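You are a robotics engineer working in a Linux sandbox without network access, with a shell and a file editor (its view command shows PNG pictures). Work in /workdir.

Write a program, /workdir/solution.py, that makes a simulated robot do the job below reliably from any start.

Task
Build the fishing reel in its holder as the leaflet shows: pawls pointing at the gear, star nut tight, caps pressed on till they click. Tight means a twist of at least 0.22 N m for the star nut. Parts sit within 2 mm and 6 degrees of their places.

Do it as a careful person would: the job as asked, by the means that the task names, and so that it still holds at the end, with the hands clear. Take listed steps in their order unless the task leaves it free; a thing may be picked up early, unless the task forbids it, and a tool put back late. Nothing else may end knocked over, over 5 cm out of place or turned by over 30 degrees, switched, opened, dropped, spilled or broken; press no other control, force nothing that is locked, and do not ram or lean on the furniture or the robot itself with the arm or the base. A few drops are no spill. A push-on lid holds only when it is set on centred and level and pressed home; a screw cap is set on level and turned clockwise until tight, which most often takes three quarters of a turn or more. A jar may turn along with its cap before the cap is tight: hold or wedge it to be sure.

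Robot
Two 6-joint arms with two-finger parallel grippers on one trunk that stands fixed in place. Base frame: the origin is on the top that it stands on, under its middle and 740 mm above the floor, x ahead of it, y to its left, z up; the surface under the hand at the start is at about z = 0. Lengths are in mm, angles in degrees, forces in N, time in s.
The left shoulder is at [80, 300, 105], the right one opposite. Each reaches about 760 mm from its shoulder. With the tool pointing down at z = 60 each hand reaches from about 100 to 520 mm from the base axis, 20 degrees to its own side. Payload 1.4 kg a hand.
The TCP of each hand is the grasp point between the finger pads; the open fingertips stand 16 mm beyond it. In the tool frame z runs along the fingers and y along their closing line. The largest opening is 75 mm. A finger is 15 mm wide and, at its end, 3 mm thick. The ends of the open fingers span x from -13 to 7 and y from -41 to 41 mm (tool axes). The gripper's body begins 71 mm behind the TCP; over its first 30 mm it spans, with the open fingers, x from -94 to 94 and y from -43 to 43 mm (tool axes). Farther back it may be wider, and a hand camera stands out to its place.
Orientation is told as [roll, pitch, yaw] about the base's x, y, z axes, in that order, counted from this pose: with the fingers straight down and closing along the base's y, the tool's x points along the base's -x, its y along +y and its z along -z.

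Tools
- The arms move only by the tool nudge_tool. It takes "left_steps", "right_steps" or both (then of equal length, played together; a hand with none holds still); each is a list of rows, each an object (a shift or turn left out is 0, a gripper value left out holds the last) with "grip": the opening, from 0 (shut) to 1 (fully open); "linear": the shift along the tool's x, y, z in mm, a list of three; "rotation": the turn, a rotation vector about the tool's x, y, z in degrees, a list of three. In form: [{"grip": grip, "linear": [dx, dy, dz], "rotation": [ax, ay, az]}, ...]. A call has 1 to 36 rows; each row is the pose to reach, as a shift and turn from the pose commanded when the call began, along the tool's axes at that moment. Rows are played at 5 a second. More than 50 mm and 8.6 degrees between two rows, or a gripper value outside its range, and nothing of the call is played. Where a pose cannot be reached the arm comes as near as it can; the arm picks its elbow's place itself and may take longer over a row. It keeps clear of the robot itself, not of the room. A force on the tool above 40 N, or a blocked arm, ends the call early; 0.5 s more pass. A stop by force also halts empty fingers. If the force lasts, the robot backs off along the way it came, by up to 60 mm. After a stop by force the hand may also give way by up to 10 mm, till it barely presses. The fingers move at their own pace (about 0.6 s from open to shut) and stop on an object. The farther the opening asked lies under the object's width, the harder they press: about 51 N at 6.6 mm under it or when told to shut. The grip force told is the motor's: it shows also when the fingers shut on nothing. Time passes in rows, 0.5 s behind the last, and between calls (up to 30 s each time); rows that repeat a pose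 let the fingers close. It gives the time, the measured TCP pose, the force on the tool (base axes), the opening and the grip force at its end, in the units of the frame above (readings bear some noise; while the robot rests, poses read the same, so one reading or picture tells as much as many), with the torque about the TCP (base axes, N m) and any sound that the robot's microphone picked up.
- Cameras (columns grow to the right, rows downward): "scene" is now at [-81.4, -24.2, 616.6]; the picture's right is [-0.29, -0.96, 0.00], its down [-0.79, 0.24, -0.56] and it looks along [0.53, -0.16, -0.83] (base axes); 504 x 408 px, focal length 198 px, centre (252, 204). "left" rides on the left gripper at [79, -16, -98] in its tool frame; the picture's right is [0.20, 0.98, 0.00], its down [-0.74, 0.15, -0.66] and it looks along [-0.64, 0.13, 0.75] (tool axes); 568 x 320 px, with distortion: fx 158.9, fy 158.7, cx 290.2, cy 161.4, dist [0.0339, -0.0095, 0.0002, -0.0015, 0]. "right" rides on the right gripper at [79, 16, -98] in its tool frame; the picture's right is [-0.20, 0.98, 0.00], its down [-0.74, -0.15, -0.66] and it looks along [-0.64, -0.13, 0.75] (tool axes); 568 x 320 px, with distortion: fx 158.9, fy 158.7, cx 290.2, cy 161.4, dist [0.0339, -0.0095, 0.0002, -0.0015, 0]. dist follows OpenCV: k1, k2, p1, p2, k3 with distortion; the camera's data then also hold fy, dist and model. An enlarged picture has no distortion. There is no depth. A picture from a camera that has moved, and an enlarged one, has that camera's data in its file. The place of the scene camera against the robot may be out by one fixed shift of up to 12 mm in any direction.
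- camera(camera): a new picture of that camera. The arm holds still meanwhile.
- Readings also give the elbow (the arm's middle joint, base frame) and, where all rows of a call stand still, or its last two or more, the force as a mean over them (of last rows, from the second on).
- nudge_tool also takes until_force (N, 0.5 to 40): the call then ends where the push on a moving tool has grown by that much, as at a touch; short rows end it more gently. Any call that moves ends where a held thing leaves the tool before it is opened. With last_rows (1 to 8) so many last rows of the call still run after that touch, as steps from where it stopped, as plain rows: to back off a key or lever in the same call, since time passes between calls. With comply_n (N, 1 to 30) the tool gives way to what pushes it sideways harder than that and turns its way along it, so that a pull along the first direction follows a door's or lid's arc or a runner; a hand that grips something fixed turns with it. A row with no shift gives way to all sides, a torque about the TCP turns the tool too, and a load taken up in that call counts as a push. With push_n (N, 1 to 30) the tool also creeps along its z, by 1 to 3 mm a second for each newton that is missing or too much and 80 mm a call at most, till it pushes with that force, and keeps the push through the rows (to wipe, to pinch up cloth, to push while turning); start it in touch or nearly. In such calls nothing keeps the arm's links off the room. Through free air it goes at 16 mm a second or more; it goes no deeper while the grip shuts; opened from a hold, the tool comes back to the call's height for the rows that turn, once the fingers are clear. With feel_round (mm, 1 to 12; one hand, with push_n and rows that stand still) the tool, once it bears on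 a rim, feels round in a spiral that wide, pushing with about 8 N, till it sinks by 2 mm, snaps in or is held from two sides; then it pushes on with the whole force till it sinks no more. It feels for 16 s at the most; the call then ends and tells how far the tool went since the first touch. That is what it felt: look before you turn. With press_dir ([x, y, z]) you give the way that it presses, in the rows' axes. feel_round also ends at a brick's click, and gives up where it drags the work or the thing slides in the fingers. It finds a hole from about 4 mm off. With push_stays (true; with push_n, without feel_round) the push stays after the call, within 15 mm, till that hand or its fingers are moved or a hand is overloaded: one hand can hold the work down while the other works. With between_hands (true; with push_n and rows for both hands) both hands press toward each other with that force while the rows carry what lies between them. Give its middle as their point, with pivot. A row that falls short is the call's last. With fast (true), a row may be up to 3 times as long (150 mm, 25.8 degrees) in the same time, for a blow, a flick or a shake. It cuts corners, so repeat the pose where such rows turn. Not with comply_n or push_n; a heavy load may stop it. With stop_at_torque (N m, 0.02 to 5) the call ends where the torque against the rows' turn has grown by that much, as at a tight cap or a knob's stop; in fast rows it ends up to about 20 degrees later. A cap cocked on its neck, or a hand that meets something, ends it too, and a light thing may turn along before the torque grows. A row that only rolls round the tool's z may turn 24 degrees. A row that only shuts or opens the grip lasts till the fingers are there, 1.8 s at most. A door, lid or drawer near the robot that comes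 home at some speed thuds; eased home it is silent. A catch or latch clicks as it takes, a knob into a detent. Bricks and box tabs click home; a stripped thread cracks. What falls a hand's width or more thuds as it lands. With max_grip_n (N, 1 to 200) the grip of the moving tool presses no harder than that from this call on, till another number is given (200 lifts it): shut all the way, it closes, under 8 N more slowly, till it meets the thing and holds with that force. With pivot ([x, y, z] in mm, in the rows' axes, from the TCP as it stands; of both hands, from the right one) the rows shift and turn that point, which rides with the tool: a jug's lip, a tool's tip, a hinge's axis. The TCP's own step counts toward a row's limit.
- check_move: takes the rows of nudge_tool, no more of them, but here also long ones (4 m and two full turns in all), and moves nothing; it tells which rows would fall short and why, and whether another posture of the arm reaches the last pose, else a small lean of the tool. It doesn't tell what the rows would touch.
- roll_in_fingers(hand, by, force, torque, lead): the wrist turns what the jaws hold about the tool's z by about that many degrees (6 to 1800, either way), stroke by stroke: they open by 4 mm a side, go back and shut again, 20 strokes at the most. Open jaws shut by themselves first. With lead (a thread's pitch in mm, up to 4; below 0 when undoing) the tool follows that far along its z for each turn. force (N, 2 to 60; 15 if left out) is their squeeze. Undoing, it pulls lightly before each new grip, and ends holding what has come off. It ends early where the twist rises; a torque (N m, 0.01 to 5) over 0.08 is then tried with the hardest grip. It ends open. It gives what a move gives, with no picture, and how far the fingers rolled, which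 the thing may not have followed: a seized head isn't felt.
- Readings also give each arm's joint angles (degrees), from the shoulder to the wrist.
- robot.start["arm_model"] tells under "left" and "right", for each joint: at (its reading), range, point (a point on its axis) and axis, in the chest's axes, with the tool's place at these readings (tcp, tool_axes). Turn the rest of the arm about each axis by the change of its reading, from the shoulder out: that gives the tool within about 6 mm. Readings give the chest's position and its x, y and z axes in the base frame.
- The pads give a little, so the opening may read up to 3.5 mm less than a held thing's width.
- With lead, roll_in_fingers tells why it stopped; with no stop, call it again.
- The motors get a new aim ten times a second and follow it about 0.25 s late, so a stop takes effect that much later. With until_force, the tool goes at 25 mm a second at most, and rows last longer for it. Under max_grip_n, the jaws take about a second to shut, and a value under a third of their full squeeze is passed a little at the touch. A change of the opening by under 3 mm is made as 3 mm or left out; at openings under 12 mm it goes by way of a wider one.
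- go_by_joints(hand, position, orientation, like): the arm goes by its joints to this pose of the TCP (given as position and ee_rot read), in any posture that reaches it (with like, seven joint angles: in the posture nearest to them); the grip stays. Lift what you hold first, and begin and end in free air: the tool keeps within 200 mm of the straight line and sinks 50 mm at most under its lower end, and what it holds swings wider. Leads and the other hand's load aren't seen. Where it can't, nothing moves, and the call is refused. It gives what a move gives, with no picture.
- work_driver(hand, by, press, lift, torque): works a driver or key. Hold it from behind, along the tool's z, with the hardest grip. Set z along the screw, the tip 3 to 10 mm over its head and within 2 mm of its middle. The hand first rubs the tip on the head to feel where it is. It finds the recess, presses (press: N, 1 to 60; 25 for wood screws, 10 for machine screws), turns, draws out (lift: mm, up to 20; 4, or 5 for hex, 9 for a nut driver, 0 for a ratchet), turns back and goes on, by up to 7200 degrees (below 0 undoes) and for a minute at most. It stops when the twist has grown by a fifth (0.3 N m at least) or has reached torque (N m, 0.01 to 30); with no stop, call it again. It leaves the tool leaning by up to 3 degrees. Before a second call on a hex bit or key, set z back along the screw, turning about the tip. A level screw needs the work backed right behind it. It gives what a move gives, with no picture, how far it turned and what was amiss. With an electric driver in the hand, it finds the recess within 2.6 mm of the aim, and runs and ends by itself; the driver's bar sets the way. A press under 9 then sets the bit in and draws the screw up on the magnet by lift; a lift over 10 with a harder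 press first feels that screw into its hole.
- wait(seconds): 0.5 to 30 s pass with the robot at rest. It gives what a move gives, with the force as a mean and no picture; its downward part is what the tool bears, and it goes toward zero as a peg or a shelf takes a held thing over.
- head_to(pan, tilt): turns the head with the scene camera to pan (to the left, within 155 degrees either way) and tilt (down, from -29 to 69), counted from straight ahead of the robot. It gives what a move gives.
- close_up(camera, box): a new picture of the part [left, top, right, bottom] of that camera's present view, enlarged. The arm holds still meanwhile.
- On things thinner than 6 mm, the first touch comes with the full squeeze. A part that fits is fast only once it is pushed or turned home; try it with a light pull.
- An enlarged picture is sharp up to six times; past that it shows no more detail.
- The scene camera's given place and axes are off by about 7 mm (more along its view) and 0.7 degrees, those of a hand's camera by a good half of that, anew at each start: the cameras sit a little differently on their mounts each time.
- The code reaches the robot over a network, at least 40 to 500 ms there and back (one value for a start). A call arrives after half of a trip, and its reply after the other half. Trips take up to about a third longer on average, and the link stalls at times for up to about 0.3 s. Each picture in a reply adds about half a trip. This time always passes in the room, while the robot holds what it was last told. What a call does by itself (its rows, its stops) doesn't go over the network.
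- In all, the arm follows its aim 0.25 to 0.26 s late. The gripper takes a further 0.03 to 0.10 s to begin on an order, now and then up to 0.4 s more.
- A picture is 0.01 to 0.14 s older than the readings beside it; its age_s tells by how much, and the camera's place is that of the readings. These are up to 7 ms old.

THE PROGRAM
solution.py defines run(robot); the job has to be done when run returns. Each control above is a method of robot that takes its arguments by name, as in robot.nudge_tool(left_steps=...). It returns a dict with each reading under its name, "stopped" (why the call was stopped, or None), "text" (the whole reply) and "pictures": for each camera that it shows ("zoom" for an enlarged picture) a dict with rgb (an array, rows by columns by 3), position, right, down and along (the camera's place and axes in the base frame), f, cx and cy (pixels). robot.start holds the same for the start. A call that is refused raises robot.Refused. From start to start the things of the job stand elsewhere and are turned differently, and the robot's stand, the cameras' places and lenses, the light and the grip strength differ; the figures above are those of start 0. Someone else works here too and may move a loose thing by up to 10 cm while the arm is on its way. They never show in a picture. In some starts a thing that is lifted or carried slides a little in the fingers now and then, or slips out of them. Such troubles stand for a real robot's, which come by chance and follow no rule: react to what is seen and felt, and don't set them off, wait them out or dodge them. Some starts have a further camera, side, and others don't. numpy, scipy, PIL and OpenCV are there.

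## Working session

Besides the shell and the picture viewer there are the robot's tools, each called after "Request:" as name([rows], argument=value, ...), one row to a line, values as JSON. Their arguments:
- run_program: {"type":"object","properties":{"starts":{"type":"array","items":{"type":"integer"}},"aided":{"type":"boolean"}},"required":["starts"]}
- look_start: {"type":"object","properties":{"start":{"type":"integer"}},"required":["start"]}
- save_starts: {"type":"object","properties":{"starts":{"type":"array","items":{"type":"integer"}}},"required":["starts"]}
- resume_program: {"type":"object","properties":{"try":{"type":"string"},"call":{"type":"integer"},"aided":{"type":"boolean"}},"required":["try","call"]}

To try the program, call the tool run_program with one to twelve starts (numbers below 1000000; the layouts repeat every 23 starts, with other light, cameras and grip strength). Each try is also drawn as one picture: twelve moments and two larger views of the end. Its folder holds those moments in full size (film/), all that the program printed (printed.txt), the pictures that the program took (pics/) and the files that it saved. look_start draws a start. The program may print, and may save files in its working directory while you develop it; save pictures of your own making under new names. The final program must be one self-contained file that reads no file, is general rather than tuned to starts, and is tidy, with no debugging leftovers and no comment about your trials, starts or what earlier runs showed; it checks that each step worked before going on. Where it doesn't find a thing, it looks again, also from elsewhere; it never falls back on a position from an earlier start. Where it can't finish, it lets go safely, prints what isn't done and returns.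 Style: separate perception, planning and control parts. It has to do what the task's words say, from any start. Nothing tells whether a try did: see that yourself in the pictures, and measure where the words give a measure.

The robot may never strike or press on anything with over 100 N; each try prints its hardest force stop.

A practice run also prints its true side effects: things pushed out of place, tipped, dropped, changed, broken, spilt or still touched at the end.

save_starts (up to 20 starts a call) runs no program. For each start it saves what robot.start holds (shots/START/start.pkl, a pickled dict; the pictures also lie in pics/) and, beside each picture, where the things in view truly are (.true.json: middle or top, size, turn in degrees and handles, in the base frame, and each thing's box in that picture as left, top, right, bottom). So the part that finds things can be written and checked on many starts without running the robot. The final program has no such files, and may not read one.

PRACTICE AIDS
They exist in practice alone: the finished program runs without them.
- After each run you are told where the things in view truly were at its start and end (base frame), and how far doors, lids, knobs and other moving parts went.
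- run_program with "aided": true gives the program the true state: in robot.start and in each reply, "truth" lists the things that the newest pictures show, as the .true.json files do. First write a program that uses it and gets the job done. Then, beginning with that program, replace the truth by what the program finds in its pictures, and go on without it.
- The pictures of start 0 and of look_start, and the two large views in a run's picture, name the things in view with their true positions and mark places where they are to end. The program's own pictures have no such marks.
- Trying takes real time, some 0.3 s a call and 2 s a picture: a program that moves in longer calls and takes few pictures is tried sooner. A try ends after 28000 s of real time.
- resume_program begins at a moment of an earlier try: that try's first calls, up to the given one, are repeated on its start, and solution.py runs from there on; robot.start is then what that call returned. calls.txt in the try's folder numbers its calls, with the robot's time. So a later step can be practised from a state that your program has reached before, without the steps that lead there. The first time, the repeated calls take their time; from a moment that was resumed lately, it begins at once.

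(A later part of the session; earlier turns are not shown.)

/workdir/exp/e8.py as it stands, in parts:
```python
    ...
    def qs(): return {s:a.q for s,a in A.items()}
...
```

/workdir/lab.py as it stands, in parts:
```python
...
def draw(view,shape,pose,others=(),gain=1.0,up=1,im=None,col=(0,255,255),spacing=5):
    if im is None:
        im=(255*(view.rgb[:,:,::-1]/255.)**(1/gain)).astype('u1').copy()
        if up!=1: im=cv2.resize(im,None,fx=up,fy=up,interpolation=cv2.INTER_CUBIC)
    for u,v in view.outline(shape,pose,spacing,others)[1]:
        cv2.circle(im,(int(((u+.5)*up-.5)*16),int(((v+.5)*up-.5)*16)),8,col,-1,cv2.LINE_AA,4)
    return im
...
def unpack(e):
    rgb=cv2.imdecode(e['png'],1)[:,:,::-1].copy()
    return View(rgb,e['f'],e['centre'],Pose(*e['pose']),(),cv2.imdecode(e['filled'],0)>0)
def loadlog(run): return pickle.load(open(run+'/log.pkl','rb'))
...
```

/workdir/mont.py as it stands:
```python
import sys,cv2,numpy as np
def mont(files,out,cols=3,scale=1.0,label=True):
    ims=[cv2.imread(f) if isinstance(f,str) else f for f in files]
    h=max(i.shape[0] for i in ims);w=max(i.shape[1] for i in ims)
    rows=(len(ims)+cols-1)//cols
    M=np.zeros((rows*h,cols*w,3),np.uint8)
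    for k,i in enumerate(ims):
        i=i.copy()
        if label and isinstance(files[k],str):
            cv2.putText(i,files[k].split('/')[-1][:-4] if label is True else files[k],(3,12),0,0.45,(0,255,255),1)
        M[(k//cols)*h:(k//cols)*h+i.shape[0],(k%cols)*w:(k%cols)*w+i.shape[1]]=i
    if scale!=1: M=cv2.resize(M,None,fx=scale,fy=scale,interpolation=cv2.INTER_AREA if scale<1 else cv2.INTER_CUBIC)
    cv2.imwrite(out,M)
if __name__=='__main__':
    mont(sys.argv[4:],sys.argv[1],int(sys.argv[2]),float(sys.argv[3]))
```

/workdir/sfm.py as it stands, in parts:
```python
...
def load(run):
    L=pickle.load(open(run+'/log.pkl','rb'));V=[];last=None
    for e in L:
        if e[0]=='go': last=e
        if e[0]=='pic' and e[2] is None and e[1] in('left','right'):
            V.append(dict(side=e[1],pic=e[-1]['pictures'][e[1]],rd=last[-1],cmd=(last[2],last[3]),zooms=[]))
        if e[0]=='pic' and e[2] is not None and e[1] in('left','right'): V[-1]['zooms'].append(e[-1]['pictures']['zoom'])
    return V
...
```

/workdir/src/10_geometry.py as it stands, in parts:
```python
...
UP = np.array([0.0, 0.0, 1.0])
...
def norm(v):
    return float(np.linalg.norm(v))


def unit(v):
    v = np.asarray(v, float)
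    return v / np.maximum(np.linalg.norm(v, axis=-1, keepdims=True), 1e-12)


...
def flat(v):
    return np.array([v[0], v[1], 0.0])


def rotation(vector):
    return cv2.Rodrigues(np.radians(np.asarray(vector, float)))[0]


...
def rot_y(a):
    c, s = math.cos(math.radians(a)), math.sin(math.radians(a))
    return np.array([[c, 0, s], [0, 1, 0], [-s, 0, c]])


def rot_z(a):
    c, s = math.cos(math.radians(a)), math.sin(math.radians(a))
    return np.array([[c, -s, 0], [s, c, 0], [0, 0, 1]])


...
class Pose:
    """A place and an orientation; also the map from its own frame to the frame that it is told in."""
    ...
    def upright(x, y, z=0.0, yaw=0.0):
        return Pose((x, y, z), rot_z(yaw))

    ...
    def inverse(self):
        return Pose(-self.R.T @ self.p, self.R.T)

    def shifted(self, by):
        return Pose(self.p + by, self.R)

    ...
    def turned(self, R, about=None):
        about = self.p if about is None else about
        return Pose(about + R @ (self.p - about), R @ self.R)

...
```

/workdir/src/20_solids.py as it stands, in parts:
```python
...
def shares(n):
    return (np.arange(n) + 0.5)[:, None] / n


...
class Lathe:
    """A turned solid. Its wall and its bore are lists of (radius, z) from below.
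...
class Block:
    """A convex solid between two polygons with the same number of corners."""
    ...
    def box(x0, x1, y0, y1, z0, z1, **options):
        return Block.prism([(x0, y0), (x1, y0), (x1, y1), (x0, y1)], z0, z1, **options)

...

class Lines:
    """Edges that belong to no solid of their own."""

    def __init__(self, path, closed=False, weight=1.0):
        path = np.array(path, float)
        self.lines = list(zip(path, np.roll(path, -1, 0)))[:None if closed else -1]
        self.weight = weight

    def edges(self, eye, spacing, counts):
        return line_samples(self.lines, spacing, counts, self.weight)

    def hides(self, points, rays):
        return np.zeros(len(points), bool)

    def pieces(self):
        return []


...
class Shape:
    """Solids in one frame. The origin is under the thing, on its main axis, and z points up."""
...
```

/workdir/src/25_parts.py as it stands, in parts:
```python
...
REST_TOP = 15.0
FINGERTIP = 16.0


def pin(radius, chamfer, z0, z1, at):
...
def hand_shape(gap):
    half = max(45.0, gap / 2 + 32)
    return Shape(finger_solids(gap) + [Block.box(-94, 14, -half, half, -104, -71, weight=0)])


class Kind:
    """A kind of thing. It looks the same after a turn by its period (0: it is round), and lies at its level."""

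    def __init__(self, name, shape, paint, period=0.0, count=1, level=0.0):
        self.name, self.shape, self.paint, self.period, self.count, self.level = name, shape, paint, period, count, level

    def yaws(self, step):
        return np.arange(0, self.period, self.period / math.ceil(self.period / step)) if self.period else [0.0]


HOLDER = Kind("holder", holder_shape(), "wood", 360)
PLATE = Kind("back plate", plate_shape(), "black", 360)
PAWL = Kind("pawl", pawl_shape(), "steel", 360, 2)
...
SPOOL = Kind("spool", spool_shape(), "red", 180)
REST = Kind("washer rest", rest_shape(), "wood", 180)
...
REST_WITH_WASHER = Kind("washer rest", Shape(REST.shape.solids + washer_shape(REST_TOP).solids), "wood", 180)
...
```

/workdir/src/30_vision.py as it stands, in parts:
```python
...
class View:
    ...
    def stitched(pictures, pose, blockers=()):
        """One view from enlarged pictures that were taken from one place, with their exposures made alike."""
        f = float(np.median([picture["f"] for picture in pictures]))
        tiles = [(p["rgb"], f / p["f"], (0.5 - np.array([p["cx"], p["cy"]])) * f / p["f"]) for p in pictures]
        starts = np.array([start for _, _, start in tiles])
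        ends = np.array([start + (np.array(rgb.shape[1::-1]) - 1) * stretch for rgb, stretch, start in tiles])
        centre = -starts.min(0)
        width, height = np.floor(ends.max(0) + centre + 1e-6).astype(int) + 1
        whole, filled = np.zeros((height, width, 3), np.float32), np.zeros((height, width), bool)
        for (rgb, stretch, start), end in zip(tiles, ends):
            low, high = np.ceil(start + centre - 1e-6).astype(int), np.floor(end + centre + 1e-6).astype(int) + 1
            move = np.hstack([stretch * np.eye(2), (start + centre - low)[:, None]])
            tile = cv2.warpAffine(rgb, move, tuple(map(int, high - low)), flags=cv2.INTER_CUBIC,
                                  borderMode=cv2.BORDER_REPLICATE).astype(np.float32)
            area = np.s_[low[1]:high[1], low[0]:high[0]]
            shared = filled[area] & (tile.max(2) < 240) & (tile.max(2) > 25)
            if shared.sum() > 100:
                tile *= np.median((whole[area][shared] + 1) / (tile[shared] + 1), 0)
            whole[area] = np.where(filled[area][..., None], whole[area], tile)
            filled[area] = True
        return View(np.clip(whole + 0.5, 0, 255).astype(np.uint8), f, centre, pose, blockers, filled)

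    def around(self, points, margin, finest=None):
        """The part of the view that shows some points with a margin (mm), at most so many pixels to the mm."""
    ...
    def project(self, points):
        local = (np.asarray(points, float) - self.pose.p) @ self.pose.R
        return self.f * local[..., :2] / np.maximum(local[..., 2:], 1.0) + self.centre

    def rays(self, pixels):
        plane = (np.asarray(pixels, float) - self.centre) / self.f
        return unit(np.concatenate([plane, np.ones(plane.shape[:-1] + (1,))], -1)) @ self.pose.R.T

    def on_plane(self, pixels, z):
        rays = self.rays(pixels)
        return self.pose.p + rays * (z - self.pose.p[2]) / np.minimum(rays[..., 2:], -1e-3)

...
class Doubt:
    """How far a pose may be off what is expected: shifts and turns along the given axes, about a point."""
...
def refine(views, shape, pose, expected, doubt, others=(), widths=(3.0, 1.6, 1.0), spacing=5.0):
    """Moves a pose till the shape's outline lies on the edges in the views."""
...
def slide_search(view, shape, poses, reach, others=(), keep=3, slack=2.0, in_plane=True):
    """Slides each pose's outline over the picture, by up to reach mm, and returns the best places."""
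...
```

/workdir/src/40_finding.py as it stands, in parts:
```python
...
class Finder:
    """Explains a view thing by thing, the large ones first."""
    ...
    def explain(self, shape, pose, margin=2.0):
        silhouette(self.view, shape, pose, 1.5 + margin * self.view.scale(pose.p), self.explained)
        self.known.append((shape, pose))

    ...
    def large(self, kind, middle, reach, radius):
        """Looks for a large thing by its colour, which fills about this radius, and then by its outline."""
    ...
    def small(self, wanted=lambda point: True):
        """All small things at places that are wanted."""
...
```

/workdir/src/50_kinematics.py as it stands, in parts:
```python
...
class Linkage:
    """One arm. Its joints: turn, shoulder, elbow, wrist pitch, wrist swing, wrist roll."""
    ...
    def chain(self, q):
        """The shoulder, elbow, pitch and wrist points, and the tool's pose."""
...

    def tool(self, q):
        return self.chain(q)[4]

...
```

View /workdir/v/a.png

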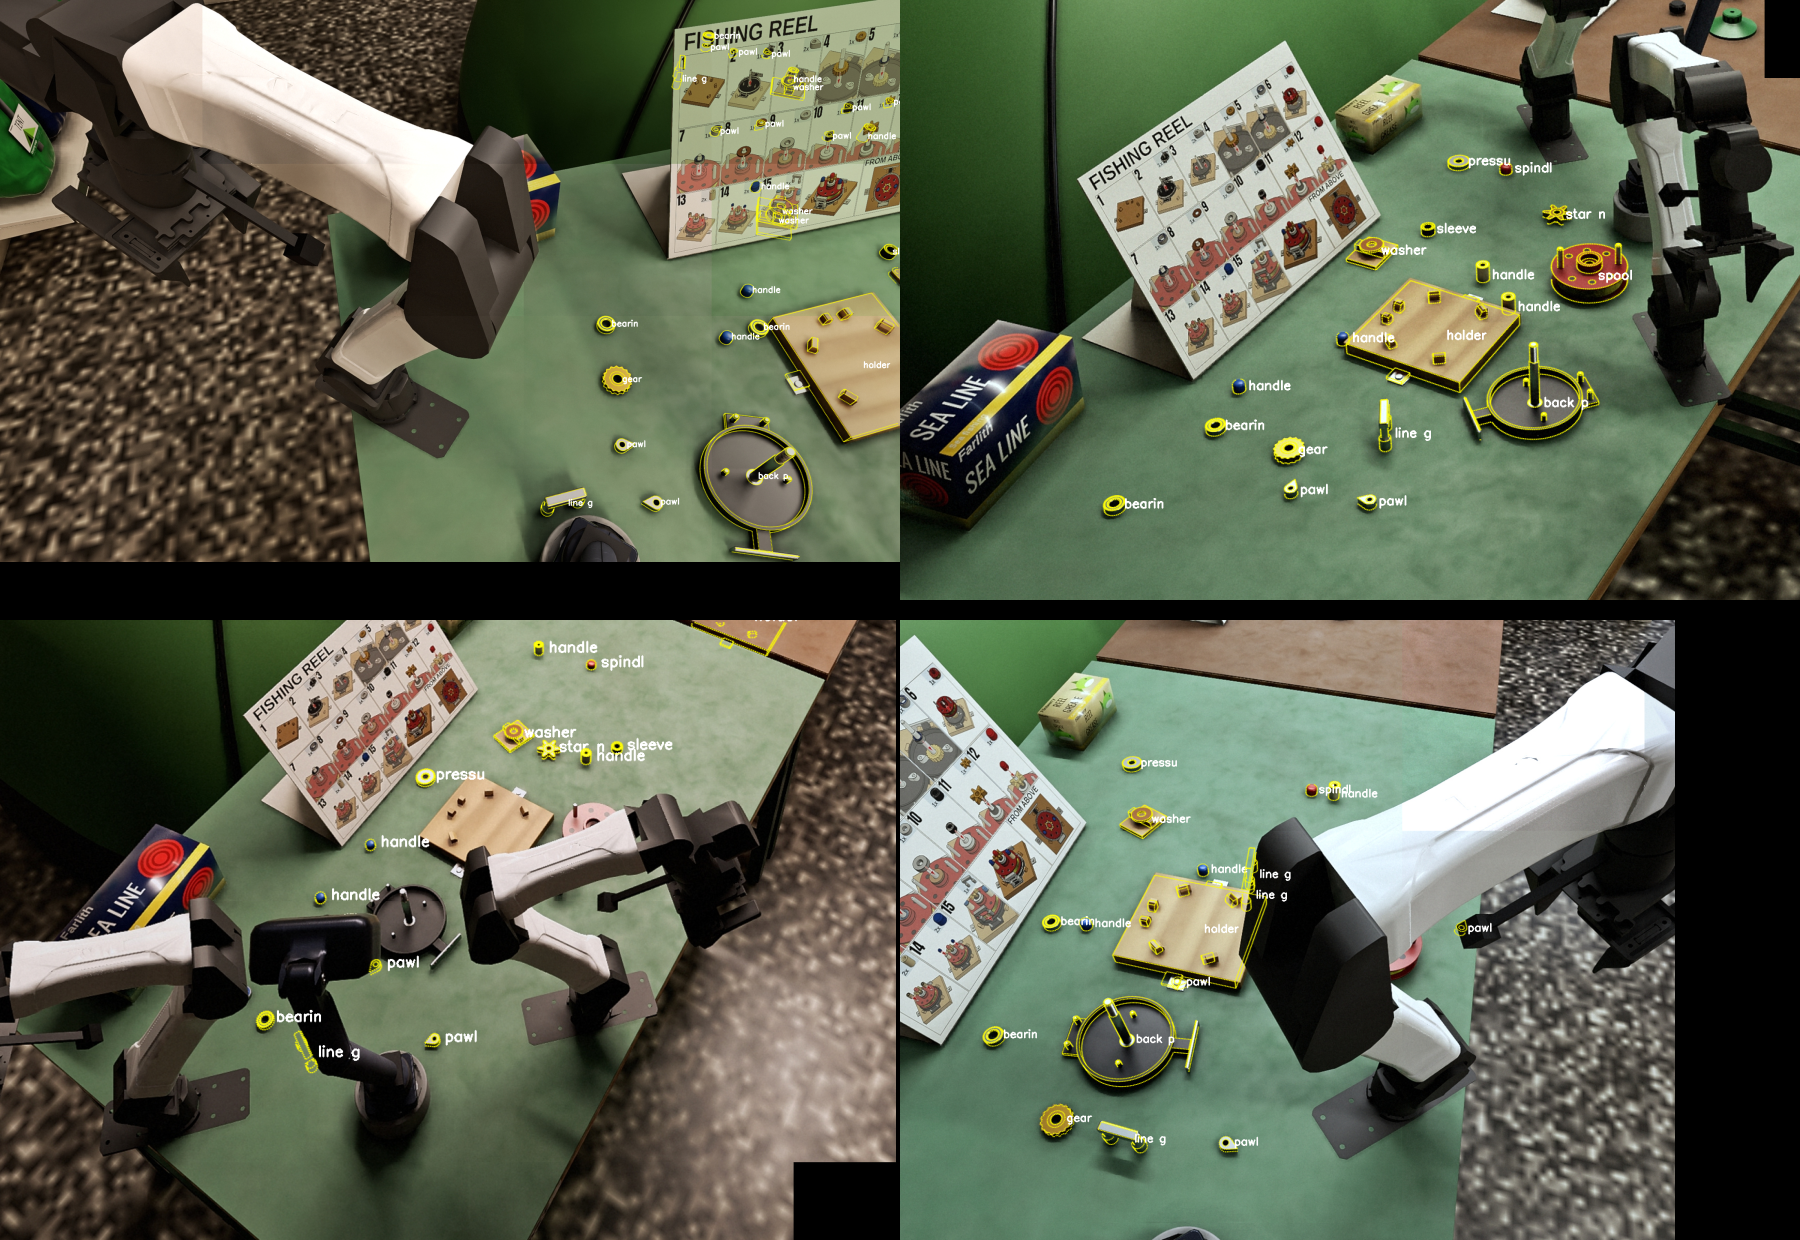

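```bash
cd /workdir; python3 - <<'EOF'
s=open('src/30_vision.py').read()
s=s.replace("tile *= np.median((whole[area][shared] + 1) / (tile[shared] + 1), 0)","tile *= np.clip(np.median(whole[area][shared].sum(1) / tile[shared].sum(1)), 0.7, 1.4)")
open('src/30_vision.py','w').write(s)
EOF
cat >> lab.py <<'EOF'
def detect_all(v):
    F=Finder(v);res=[]
    for k,r in((HOLDER,85),(PLATE,60),(SPOOL,54)):
        g=F.large(k,(300,0),700,r)
        if g and g.merit>0.25: F.explain(k.shape,g.pose,4);res.append(g)
    return res+F.small()
def true_view(v,T,res=None,tol=60):
    from scipy.optimize import least_squares
    res=res or detect_all(v);A=[];B=[]
    for g in res:
        if g.merit<.45 or g.kind in(HOLDER,PLATE,PAWL): continue
        kk=REST if g.kind is REST_WITH_WASHER else g.kind
        c=[np.array(t['centre']) for t in T if KINDS.get(t['name']) is kk]
        if not c: continue
        c=min(c,key=lambda c:norm(flat(c-g.pose.p)));z=kk.shape.height*.75
        if norm(flat(c-g.pose.p))<tol: A.append(v.project(g.pose.p+z*UP));B.append(flat(c)+z*UP)
    A=np.array(A);B=np.array(B)
    def mv(x):
        w=copy.copy(v);w.pose=v.pose.turned(rotation(x[3:])).shifted(x[:3]);return w
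    r=least_squares(lambda x:np.r_[(mv(x).project(B)-A).ravel()/.7,x/[10,10,10,2,2,2]],np.zeros(6),loss='soft_l1')
    return mv(r.x),r.x,np.abs(r.fun[:-6]).mean()*.7,len(A)
def topview(v,x0,x1,y0,y1,z=0,k=2,grid=20):
    G=np.dstack(np.meshgrid(np.arange(x0,x1,1/k),np.arange(y1,y0,-1/k),[z]));im=cv2.remap(v.rgb[:,:,::-1],v.project(G).astype('f4'),None,cv2.INTER_CUBIC)
    im=(255*(im/255)**.6).astype('u1')
    for x in range(math.ceil(x0/grid)*grid,x1,grid):
        cv2.putText(im,str(x),(int((x-x0)*k)-8,10),0,.33,(0,255,255))
        for y in range(math.ceil(y0/grid)*grid,y1,grid): cv2.circle(im,(int((x-x0)*k),int((y1-y)*k)),1,(0,255,255),-1);cv2.putText(im,str(y),(0,int((y1-y)*k)+3),0,.33,(0,255,255))
    return im
EOF
cat > t25.py <<'EOF'
from lab import *
V={}
for s,tag,i in((18,'head',0),(18,'head',1),(7,'head',2),(3,'fixed',0),(34,'fixed',0),(4,'fixed',0),(10,'station',1),(28,'station',3),(28,'station',1),(24,'head',3),(15,'fixed',0)):
    L=loadlog(f'runs/013_start{s}');e=[e for e in L if e['tag']==tag][i];v=unpack(e)
    w,x,err,n=true_view(v,L[-1]['things']);print(s,tag,x,round(err,2),n);V[s,tag,i]=(w.pose.p,w.pose.R)
pickle.dump(V,open('v/trueposes.pkl','wb'))
EOF
python3 t25.py; cat >> lab.py <<'EOF'
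def tv(s,tag,i):
    e=[e for e in loadlog(f'runs/013_start{s}') if e['tag']==tag][i];v=unpack(e);v.pose=Pose(*pickle.load(open('v/trueposes.pkl','rb'))[s,tag,i]);v.e=e;return v
EOF
python3 - <<'EOF'
from lab import *
mont([topview(tv(18,'head',0),-20,160,-430,-170,2),topview(tv(18,'head',1),-20,160,170,430,2),topview(tv(3,'fixed',0),-20,160,170,430,2),topview(tv(15,'fixed',0),-20,160,-430,-170,2)],'v/a.png',4)
EOF
```

```text
18 head [11.85 -7.85  2.02  0.21  0.71 -0.61] 0.25 12
18 head [14.06 -2.62  2.78 -0.3   0.55 -0.57] 0.3 6
7 head [ 0.3  -9.39  5.97  0.45  0.58 -0.41] 0.4 13
3 fixed [ 4.73 -0.    0.59  0.29 -0.3   0.15] 0.23 13
34 fixed [ 8.97 10.12  0.84  0.19 -0.24  0.27] 0.22 14
4 fixed [ 4.31  4.69  1.14  0.89  0.29 -0.41] 0.24 11
10 station [-6.22 -2.52 10.79 -1.64 -0.73 -0.05] 0.03 2
28 station [-12.26   7.91  -8.54   1.8   -1.14  -1.01] 0.41 7
28 station [-1.22 -6.71  3.67 -2.56  0.36  0.16] 0.04 2
24 head [  7.59  13.53 -12.8   -0.12   0.05  -0.12] 0.27 7
15 fixed [ 3.31 -0.96 -6.27  0.88  0.14  0.16] 0.16 9
```

View /workdir/v/a.png

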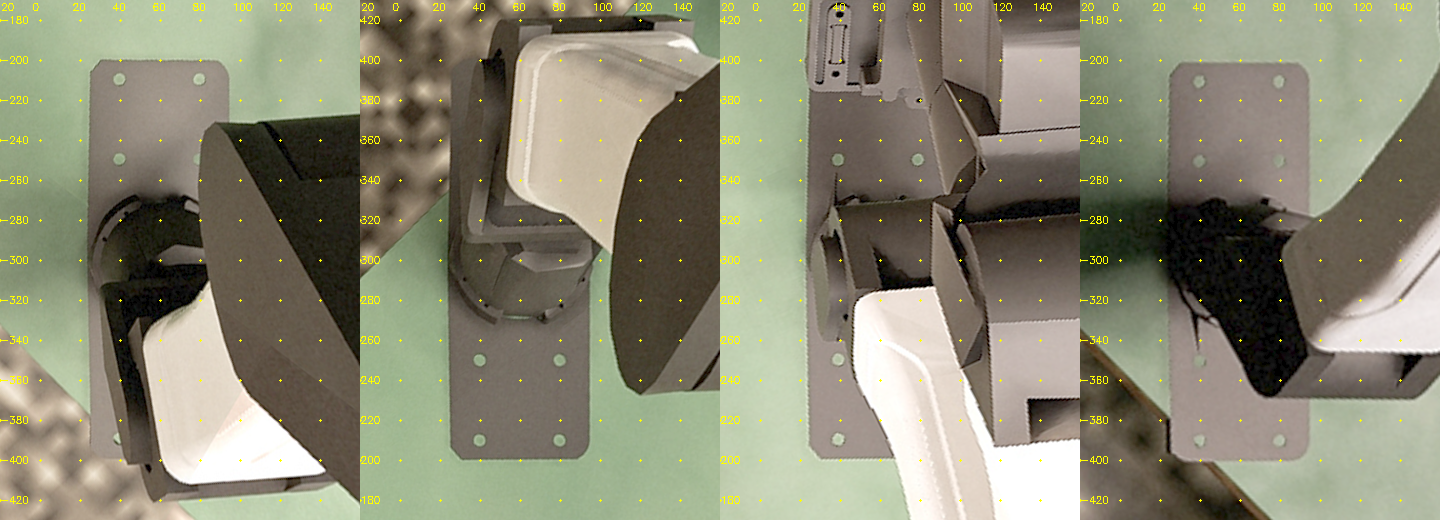

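```bash
cd /workdir; cat >> lab.py <<'EOF'
def sideview(v,o,u0,u1,z0,z1,k=2,grid=20,e=None):
    o=np.array(o,float)
    if e is None: e=unit(np.cross(flat(o-v.pose.p),UP))
    G=np.dstack(np.meshgrid(np.arange(u0,u1,1/k),np.arange(z1,z0,-1/k)));G=o+G[...,:1]*e+G[...,1:]*UP
    im=cv2.remap(v.rgb[:,:,::-1],v.project(G).astype('f4'),None,cv2.INTER_CUBIC);im=(255*(im/255)**.5).astype('u1')
    for x in range(math.ceil(u0/grid)*grid,u1,grid):
        cv2.putText(im,str(x),(int((x-u0)*k)-8,10),0,.33,(0,255,255))
        for y in range(math.ceil(z0/grid)*grid,z1,grid): cv2.circle(im,(int((x-u0)*k),int((z1-y)*k)),1,(0,255,255),-1);cv2.putText(im,str(y),(0,int((z1-y)*k)+3),0,.33,(0,255,255))
    print('across',e,'elev',math.degrees(math.atan2(v.pose.p[2]-o[2],norm(flat(v.pose.p-o)))))
    return im
EOF
python3 - <<'EOF'
from lab import *
L=loadlog('runs/012_start15');v=unpack([e for e in L if e['tag']=='side'][0]);e=[e for e in L if e['tag']=='side'][0]
w,x,err,n=true_view(v,L[-1]['things'],tol=120);print(x,err,n)
mont([sideview(w,(0,0,0),-170,90,-30,640,1.2,40),sideview(tv(3,'fixed',0),(0,0,0),-90,170,-60,640,1.2,40),sideview(tv(28,'station',3),(0,0,0),-70,70,-60,200,3),sideview(w,(0,0,0),-70,70,-30,200,3)],'v/a.png',4)
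EOF
```

```text
[-9.94 -5.24 15.42 -0.75 -1.31  0.5 ] 4.103649540194681 5
across [ 0.83 -0.55  0.  ] elev 25.322779565163973
across [-0.96 -0.27  0.  ] elev 65.02960116820874
across [ 0.94  0.34 -0.  ] elev 47.876947015116954
across [ 0.83 -0.55  0.  ] elev 25.322779565163973
```

View /workdir/v/a.png

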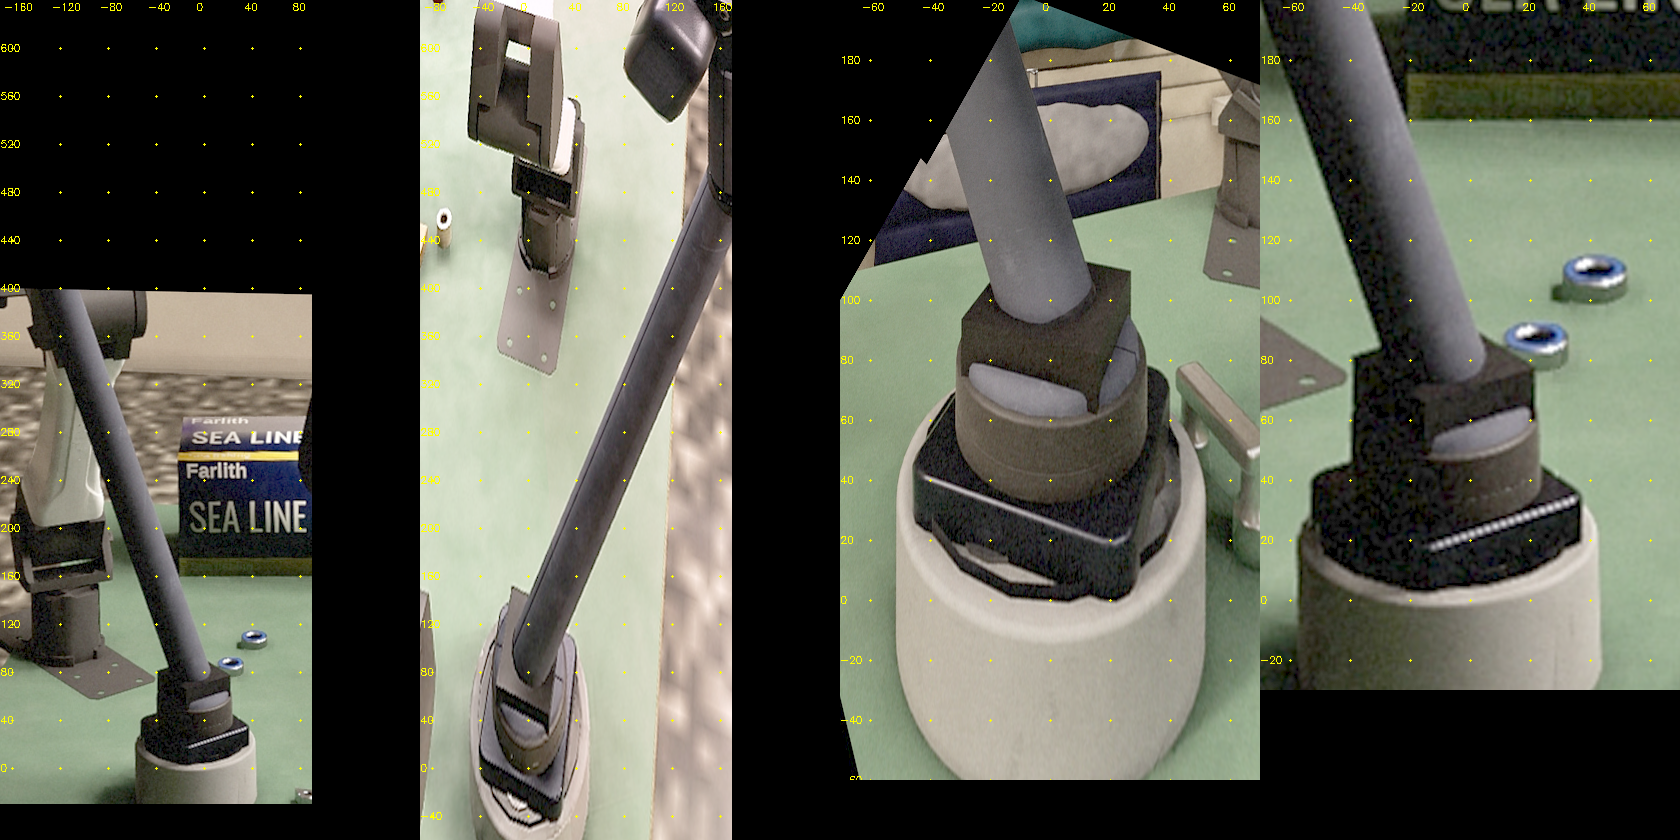

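```bash
cd /workdir; python3 - <<'EOF'
s=open('src/20_solids.py').read()
s=s.replace('''class Lines:''','''class Capsule:
    """A rod with round ends. It shows no edges; it only stands in the way."""

    weight = 0.0

    def __init__(self, a, b, radius):
        self.a, self.b, self.radius = np.array(a, float), np.array(b, float), radius

    def hides(self, points, rays):
        offsets = self.a + shares(8) * (self.b - self.a) - points[:, None]
        along = np.maximum((offsets * rays[:, None]).sum(2), 0)
        return ((offsets ** 2).sum(2) - along ** 2).min(1) < self.radius ** 2

    def distances(self, points):
        share = np.clip((points - self.a) @ (self.b - self.a) / max(norm(self.b - self.a) ** 2, 1e-9), 0, 1)
        return np.linalg.norm(points - self.a - share[:, None] * (self.b - self.a), axis=1) - self.radius

    def pieces(self):
        ball = self.radius * unit([v for v in itertools.product((-1, 0, 1), repeat=3) if any(v)])
        return [np.concatenate([self.a + ball, self.b + ball])]


class Lines:''')
open('src/20_solids.py','w').write(s)
s=open('src/25_parts.py').read()
s=s.replace('''class Kind:''','''def trunk_shape():
    """The mast with the head, and the plates that the arms stand on."""
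    foot = Lathe([(50, 0), (50, 40), (44, 40), (44, 58), (31, 58), (31, 105)], rings=[(50, 0, 1)])
    solids = [foot, Capsule((0, 0, 105), (-160, 0, 560), 18), Capsule((-110, -70, 630), (-110, 70, 630), 55)]
    for side in (-300, 300):
        solids += [Block.box(25, 95, side - 100, side + 100, 0, 0.5, show="top"), Capsule((60, side, 30), (60, side, 105), 42)]
        solids += [Lathe([], at=(x, side + y), rings=[(3, 0, 1.5)]) for x in (40, 80) for y in (-90, -50, 50, 90)]
    return Shape(solids)


TRUNK = trunk_shape()


class Kind:''')
open('src/25_parts.py','w').write(s)
s=open('src/50_kinematics.py').read()
s=s.replace('''    def tool(self, q):''','''    def links(self, q):
        """The arm from the shoulder to the back of the hand, as rods."""
        shoulder, elbow, pitch, wrist, tool = self.chain(q)
        bend = elbow + 60 * rot_z(q[0]) @ rot_y(q[1] + q[2] - 90)[:, 2]
        return [Capsule(shoulder, elbow, 44), Capsule(elbow, bend, 50), Capsule(bend, pitch, 38),
                Capsule(pitch, wrist, 44), Capsule(wrist, wrist + 50 * tool.axis, 40)]

    def tool(self, q):''')
open('src/50_kinematics.py','w').write(s)
EOF
cat > t26.py <<'EOF'
from lab import *
ims=[]
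def ov(v,qs):
    im=(255*(v.rgb[:,:,::-1]/255)**.6).astype('u1')
    S=[(TRUNK,Pose())]
    for s,q in qs.items():
        k=Linkage(s);S+=[(Shape(k.links(q)),Pose()),(hand_shape(75.),k.tool(q)),(Shape([Capsule((79,-16*k.sign,-98),(79,-16*k.sign,-98),4)]),k.tool(q))]
    for sh,p in S:
        for pc in sh.pieces:
            P=p(pc);P=P[(P-v.pose.p)@v.pose.axis>10]
            if len(P)>2: cv2.polylines(im,[cv2.convexHull(v.project(P).round().astype('i4'))],True,(0,255,255),1,cv2.LINE_AA)
    return im
for a,r in(((15,'fixed',0),np.s_[250:1000,400:2000]),((34,'fixed',0),np.s_[0:1000,1000:1700]),((18,'head',1),np.s_[0:1100,0:1100])):
    v=tv(*a);ims.append(ov(v,v.e['qs'])[r])
ims=[cv2.resize(i,None,fx=750/i.shape[0],fy=750/i.shape[0],interpolation=cv2.INTER_AREA) for i in ims]
cv2.imwrite('v/a.png',np.hstack([ims[0][:,750:],ims[1],ims[2]]))
EOF
python3 t26.py
```

```text
(no output)
```

View /workdir/v/a.png

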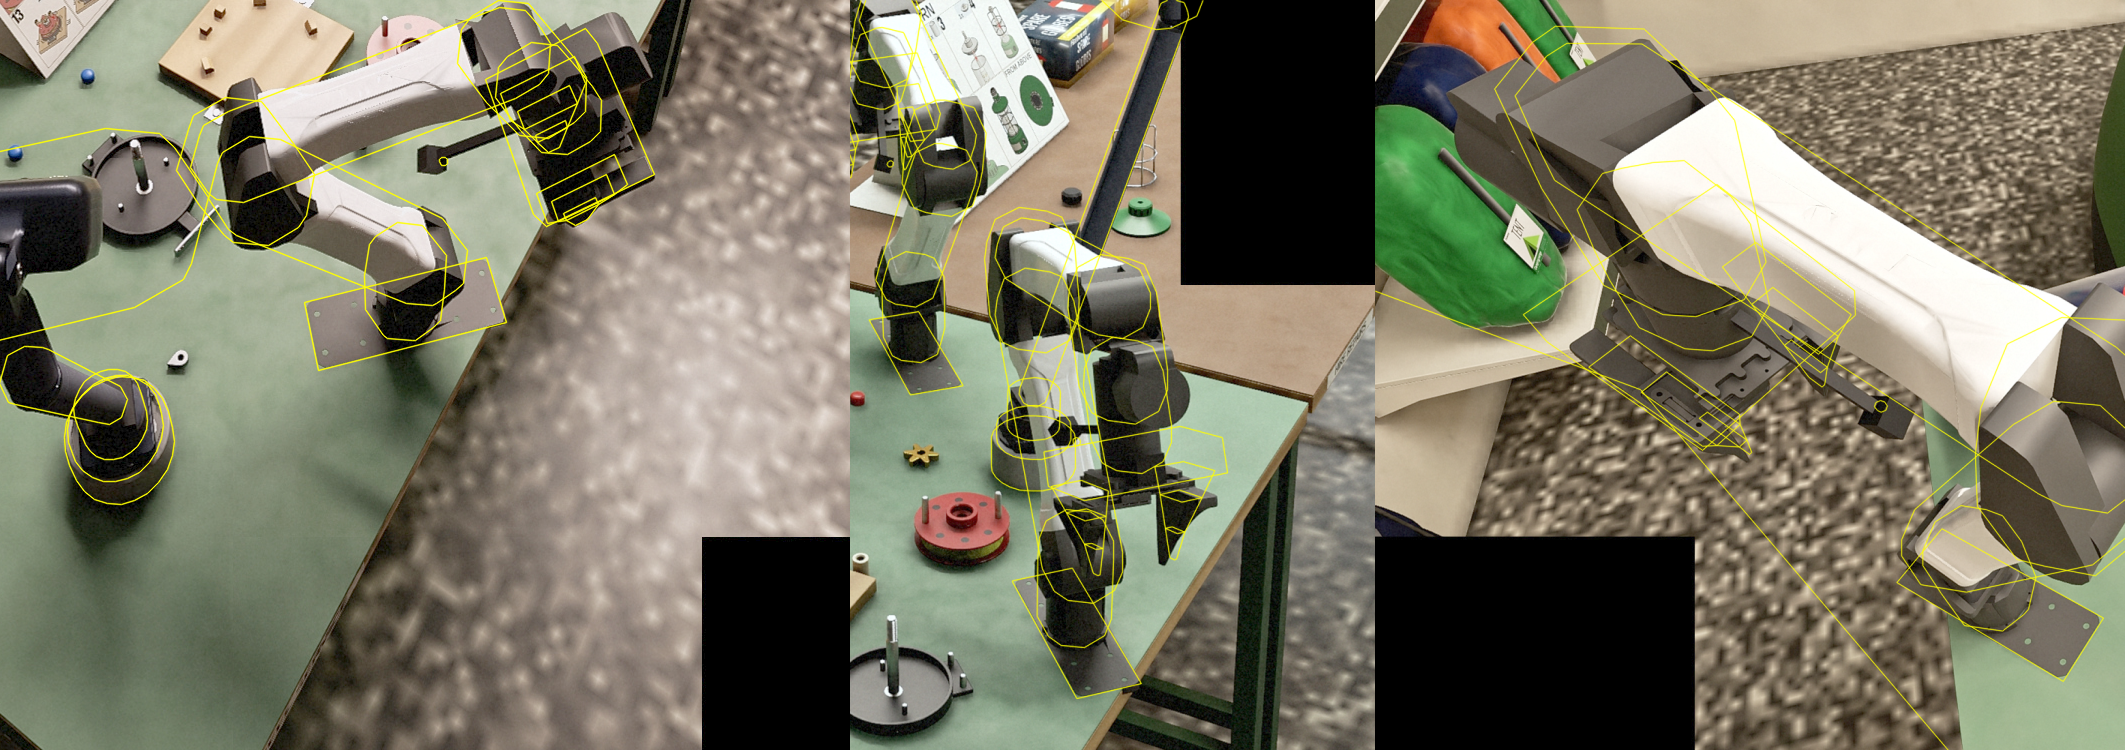

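```bash
cd /workdir; python3 - <<'EOF'
s=open('src/25_parts.py').read()
a=s.index('def trunk_shape');b=s.index('class Kind:')
s=s[:a]+'''def feet_shape():
    """The mast's foot and the plates that the arms stand on."""
    solids = [Lathe([(50, 0), (50, 40), (44, 40), (44, 58), (31, 58), (31, 105)], rings=[(50, 0, 1)])]
    for side in (-300, 300):
        solids += [Block.box(25, 95, side - 100, side + 100, 0, 0.5, show="top")]
        solids += [Lathe([], at=(x, side + y), rings=[(3, 0, 1.5)]) for x in (40, 80) for y in (-90, -50, 50, 90)]
    return Shape(solids)


def leaflet_shape():
    board = [[(-210, y - 2, z), (210, y - 2, z), (210, y, z), (-210, y, z)] for y, z in ((-94.5, 0), (LEAFLET_TOP, 265))]
    stand = [[(-210, y0, z), (210, y0, z), (210, y1, z), (-210, y1, z)] for y0, y1, z in ((-94, 96, 0), (-9, -7, 170))]
    rim = [board[0][0], board[0][1], board[1][1], board[1][0]]
    return Shape([Block(*board, weight=0), Block(*stand, weight=0), Lines(np.array(rim) - [0, 0.2, 0], True)])


FEET = feet_shape()
MAST = Shape([Capsule((0, 0, 105), (-160, 0, 560), 20)] + [Capsule((60, y, 30), (60, y, 105), 42) for y in (-300, 300)])
HEAD = Shape([Capsule((-125, -50, 600), (-125, 50, 600), 55)])


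'''+s[b:]
s=s.replace('FINGERTIP = 16.0\n','FINGERTIP = 16.0\nLEAFLET_TOP = 39.0\n')
s=s.replace('HOLDER = Kind','LEAFLET = Kind("leaflet", leaflet_shape(), "paper", 360)\nHOLDER = Kind')
open('src/25_parts.py','w').write(s)
s=open('src/50_kinematics.py').read()
s=s.replace("Capsule(wrist, wrist + 50 * tool.axis, 40)]","Capsule(wrist, wrist + 40 * tool.axis, 46)]")
open('src/50_kinematics.py','w').write(s)
EOF
cat > t27.py <<'EOF'
from lab import *
def registered(view):
    coarse=view.around(FEET.corners,70,0.6);doubt=Doubt(12,0.8,about=view.pose.p)
    fits=[refine([coarse],FEET,p,Pose(),doubt,widths=(4,2,1.2)) for p in slide_search(coarse,FEET,[Pose()],60,slack=1.5)]
    b=max(fits,key=lambda f:f.score);f=refine([view.around(FEET.corners,70,1.5)],FEET,b.pose,Pose(),doubt,widths=(2,1.2))
    w=copy.copy(view);w.pose=f.pose.inverse()@view.pose
    return w,f
def blockers(v,qs):
    S=[(MAST,Pose())]+([(HEAD,Pose())] if norm(v.pose.p-[-100,0,610])>300 else [])
    for s,q in qs.items():
        k=Linkage(s);S+=[(Shape(k.links(q)),Pose()),(hand_shape(75.),k.tool(q))]
    return S
if __name__=='__main__':
  ims=[]
  for a in((18,'head',0),(18,'head',1),(7,'head',2),(3,'fixed',0),(34,'fixed',0),(4,'fixed',0),(24,'head',3),(15,'fixed',0)):
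    t=tv(*a);v=unpack(t.e);v.blockers=blockers(v,t.e['qs']);t0=time.time();w,f=registered(v)
    P=np.array([[300,0,0],[700,300,0],[700,-300,0.]]);px=t.project(P)
    print(a,round(f.score,2),round(f.count),'before',np.linalg.norm(v.on_plane(px,0)-P,axis=1),'after',np.linalg.norm(w.on_plane(px,0)-P,axis=1),round(time.time()-t0,2))
    T=[x for x in loadlog(f'runs/013_start{a[0]}')[-1]['things'] if x['name']=='leaflet']
    if T and a[1]=='fixed':
        p=Pose.upright(*T[0]['centre'][:2],0,T[0]['yaw']);c=t.around(p(LEAFLET.shape.corners),20);im=draw(c,LEAFLET.shape,p)
        for u in c.project(p(LEAFLET.shape.corners)): cv2.circle(im,tuple(u.astype(int).tolist()),3,(255,0,255),-1)
        ims.append(im)
  mont(ims,'v/a.png',4,.8)
EOF
python3 t27.py
```

```text
(18, 'head', 0) 0.71 193 before [10.43 17.72 14.23] after [0.96 4.79 5.16] 0.17
(18, 'head', 1) 0.69 200 before [12.09 16.6  12.05] after [0.25 0.49 2.45] 0.16
(7, 'head', 2) 0.81 92 before [ 8.25 10.15 15.64] after [1.1  3.91 1.81] 0.13
(3, 'fixed', 0) 0.72 147 before [15.75 17.11 17.08] after [1.38 2.76 3.28] 0.13
(34, 'fixed', 0) 0.66 113 before [34.05 29.6  35.18] after [1.54 3.09 4.72] 0.09
(4, 'fixed', 0) 0.68 113 before [41.44 34.76 49.47] after [2.34 2.85 4.61] 0.11
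(24, 'head', 3) 0.73 224 before [12.68 11.65 20.77] after [0.76 8.96 3.17] 0.13
(15, 'fixed', 0) 0.59 201 before [23.14 23.85 27.92] after [0.34 0.98 0.58] 0.11
```

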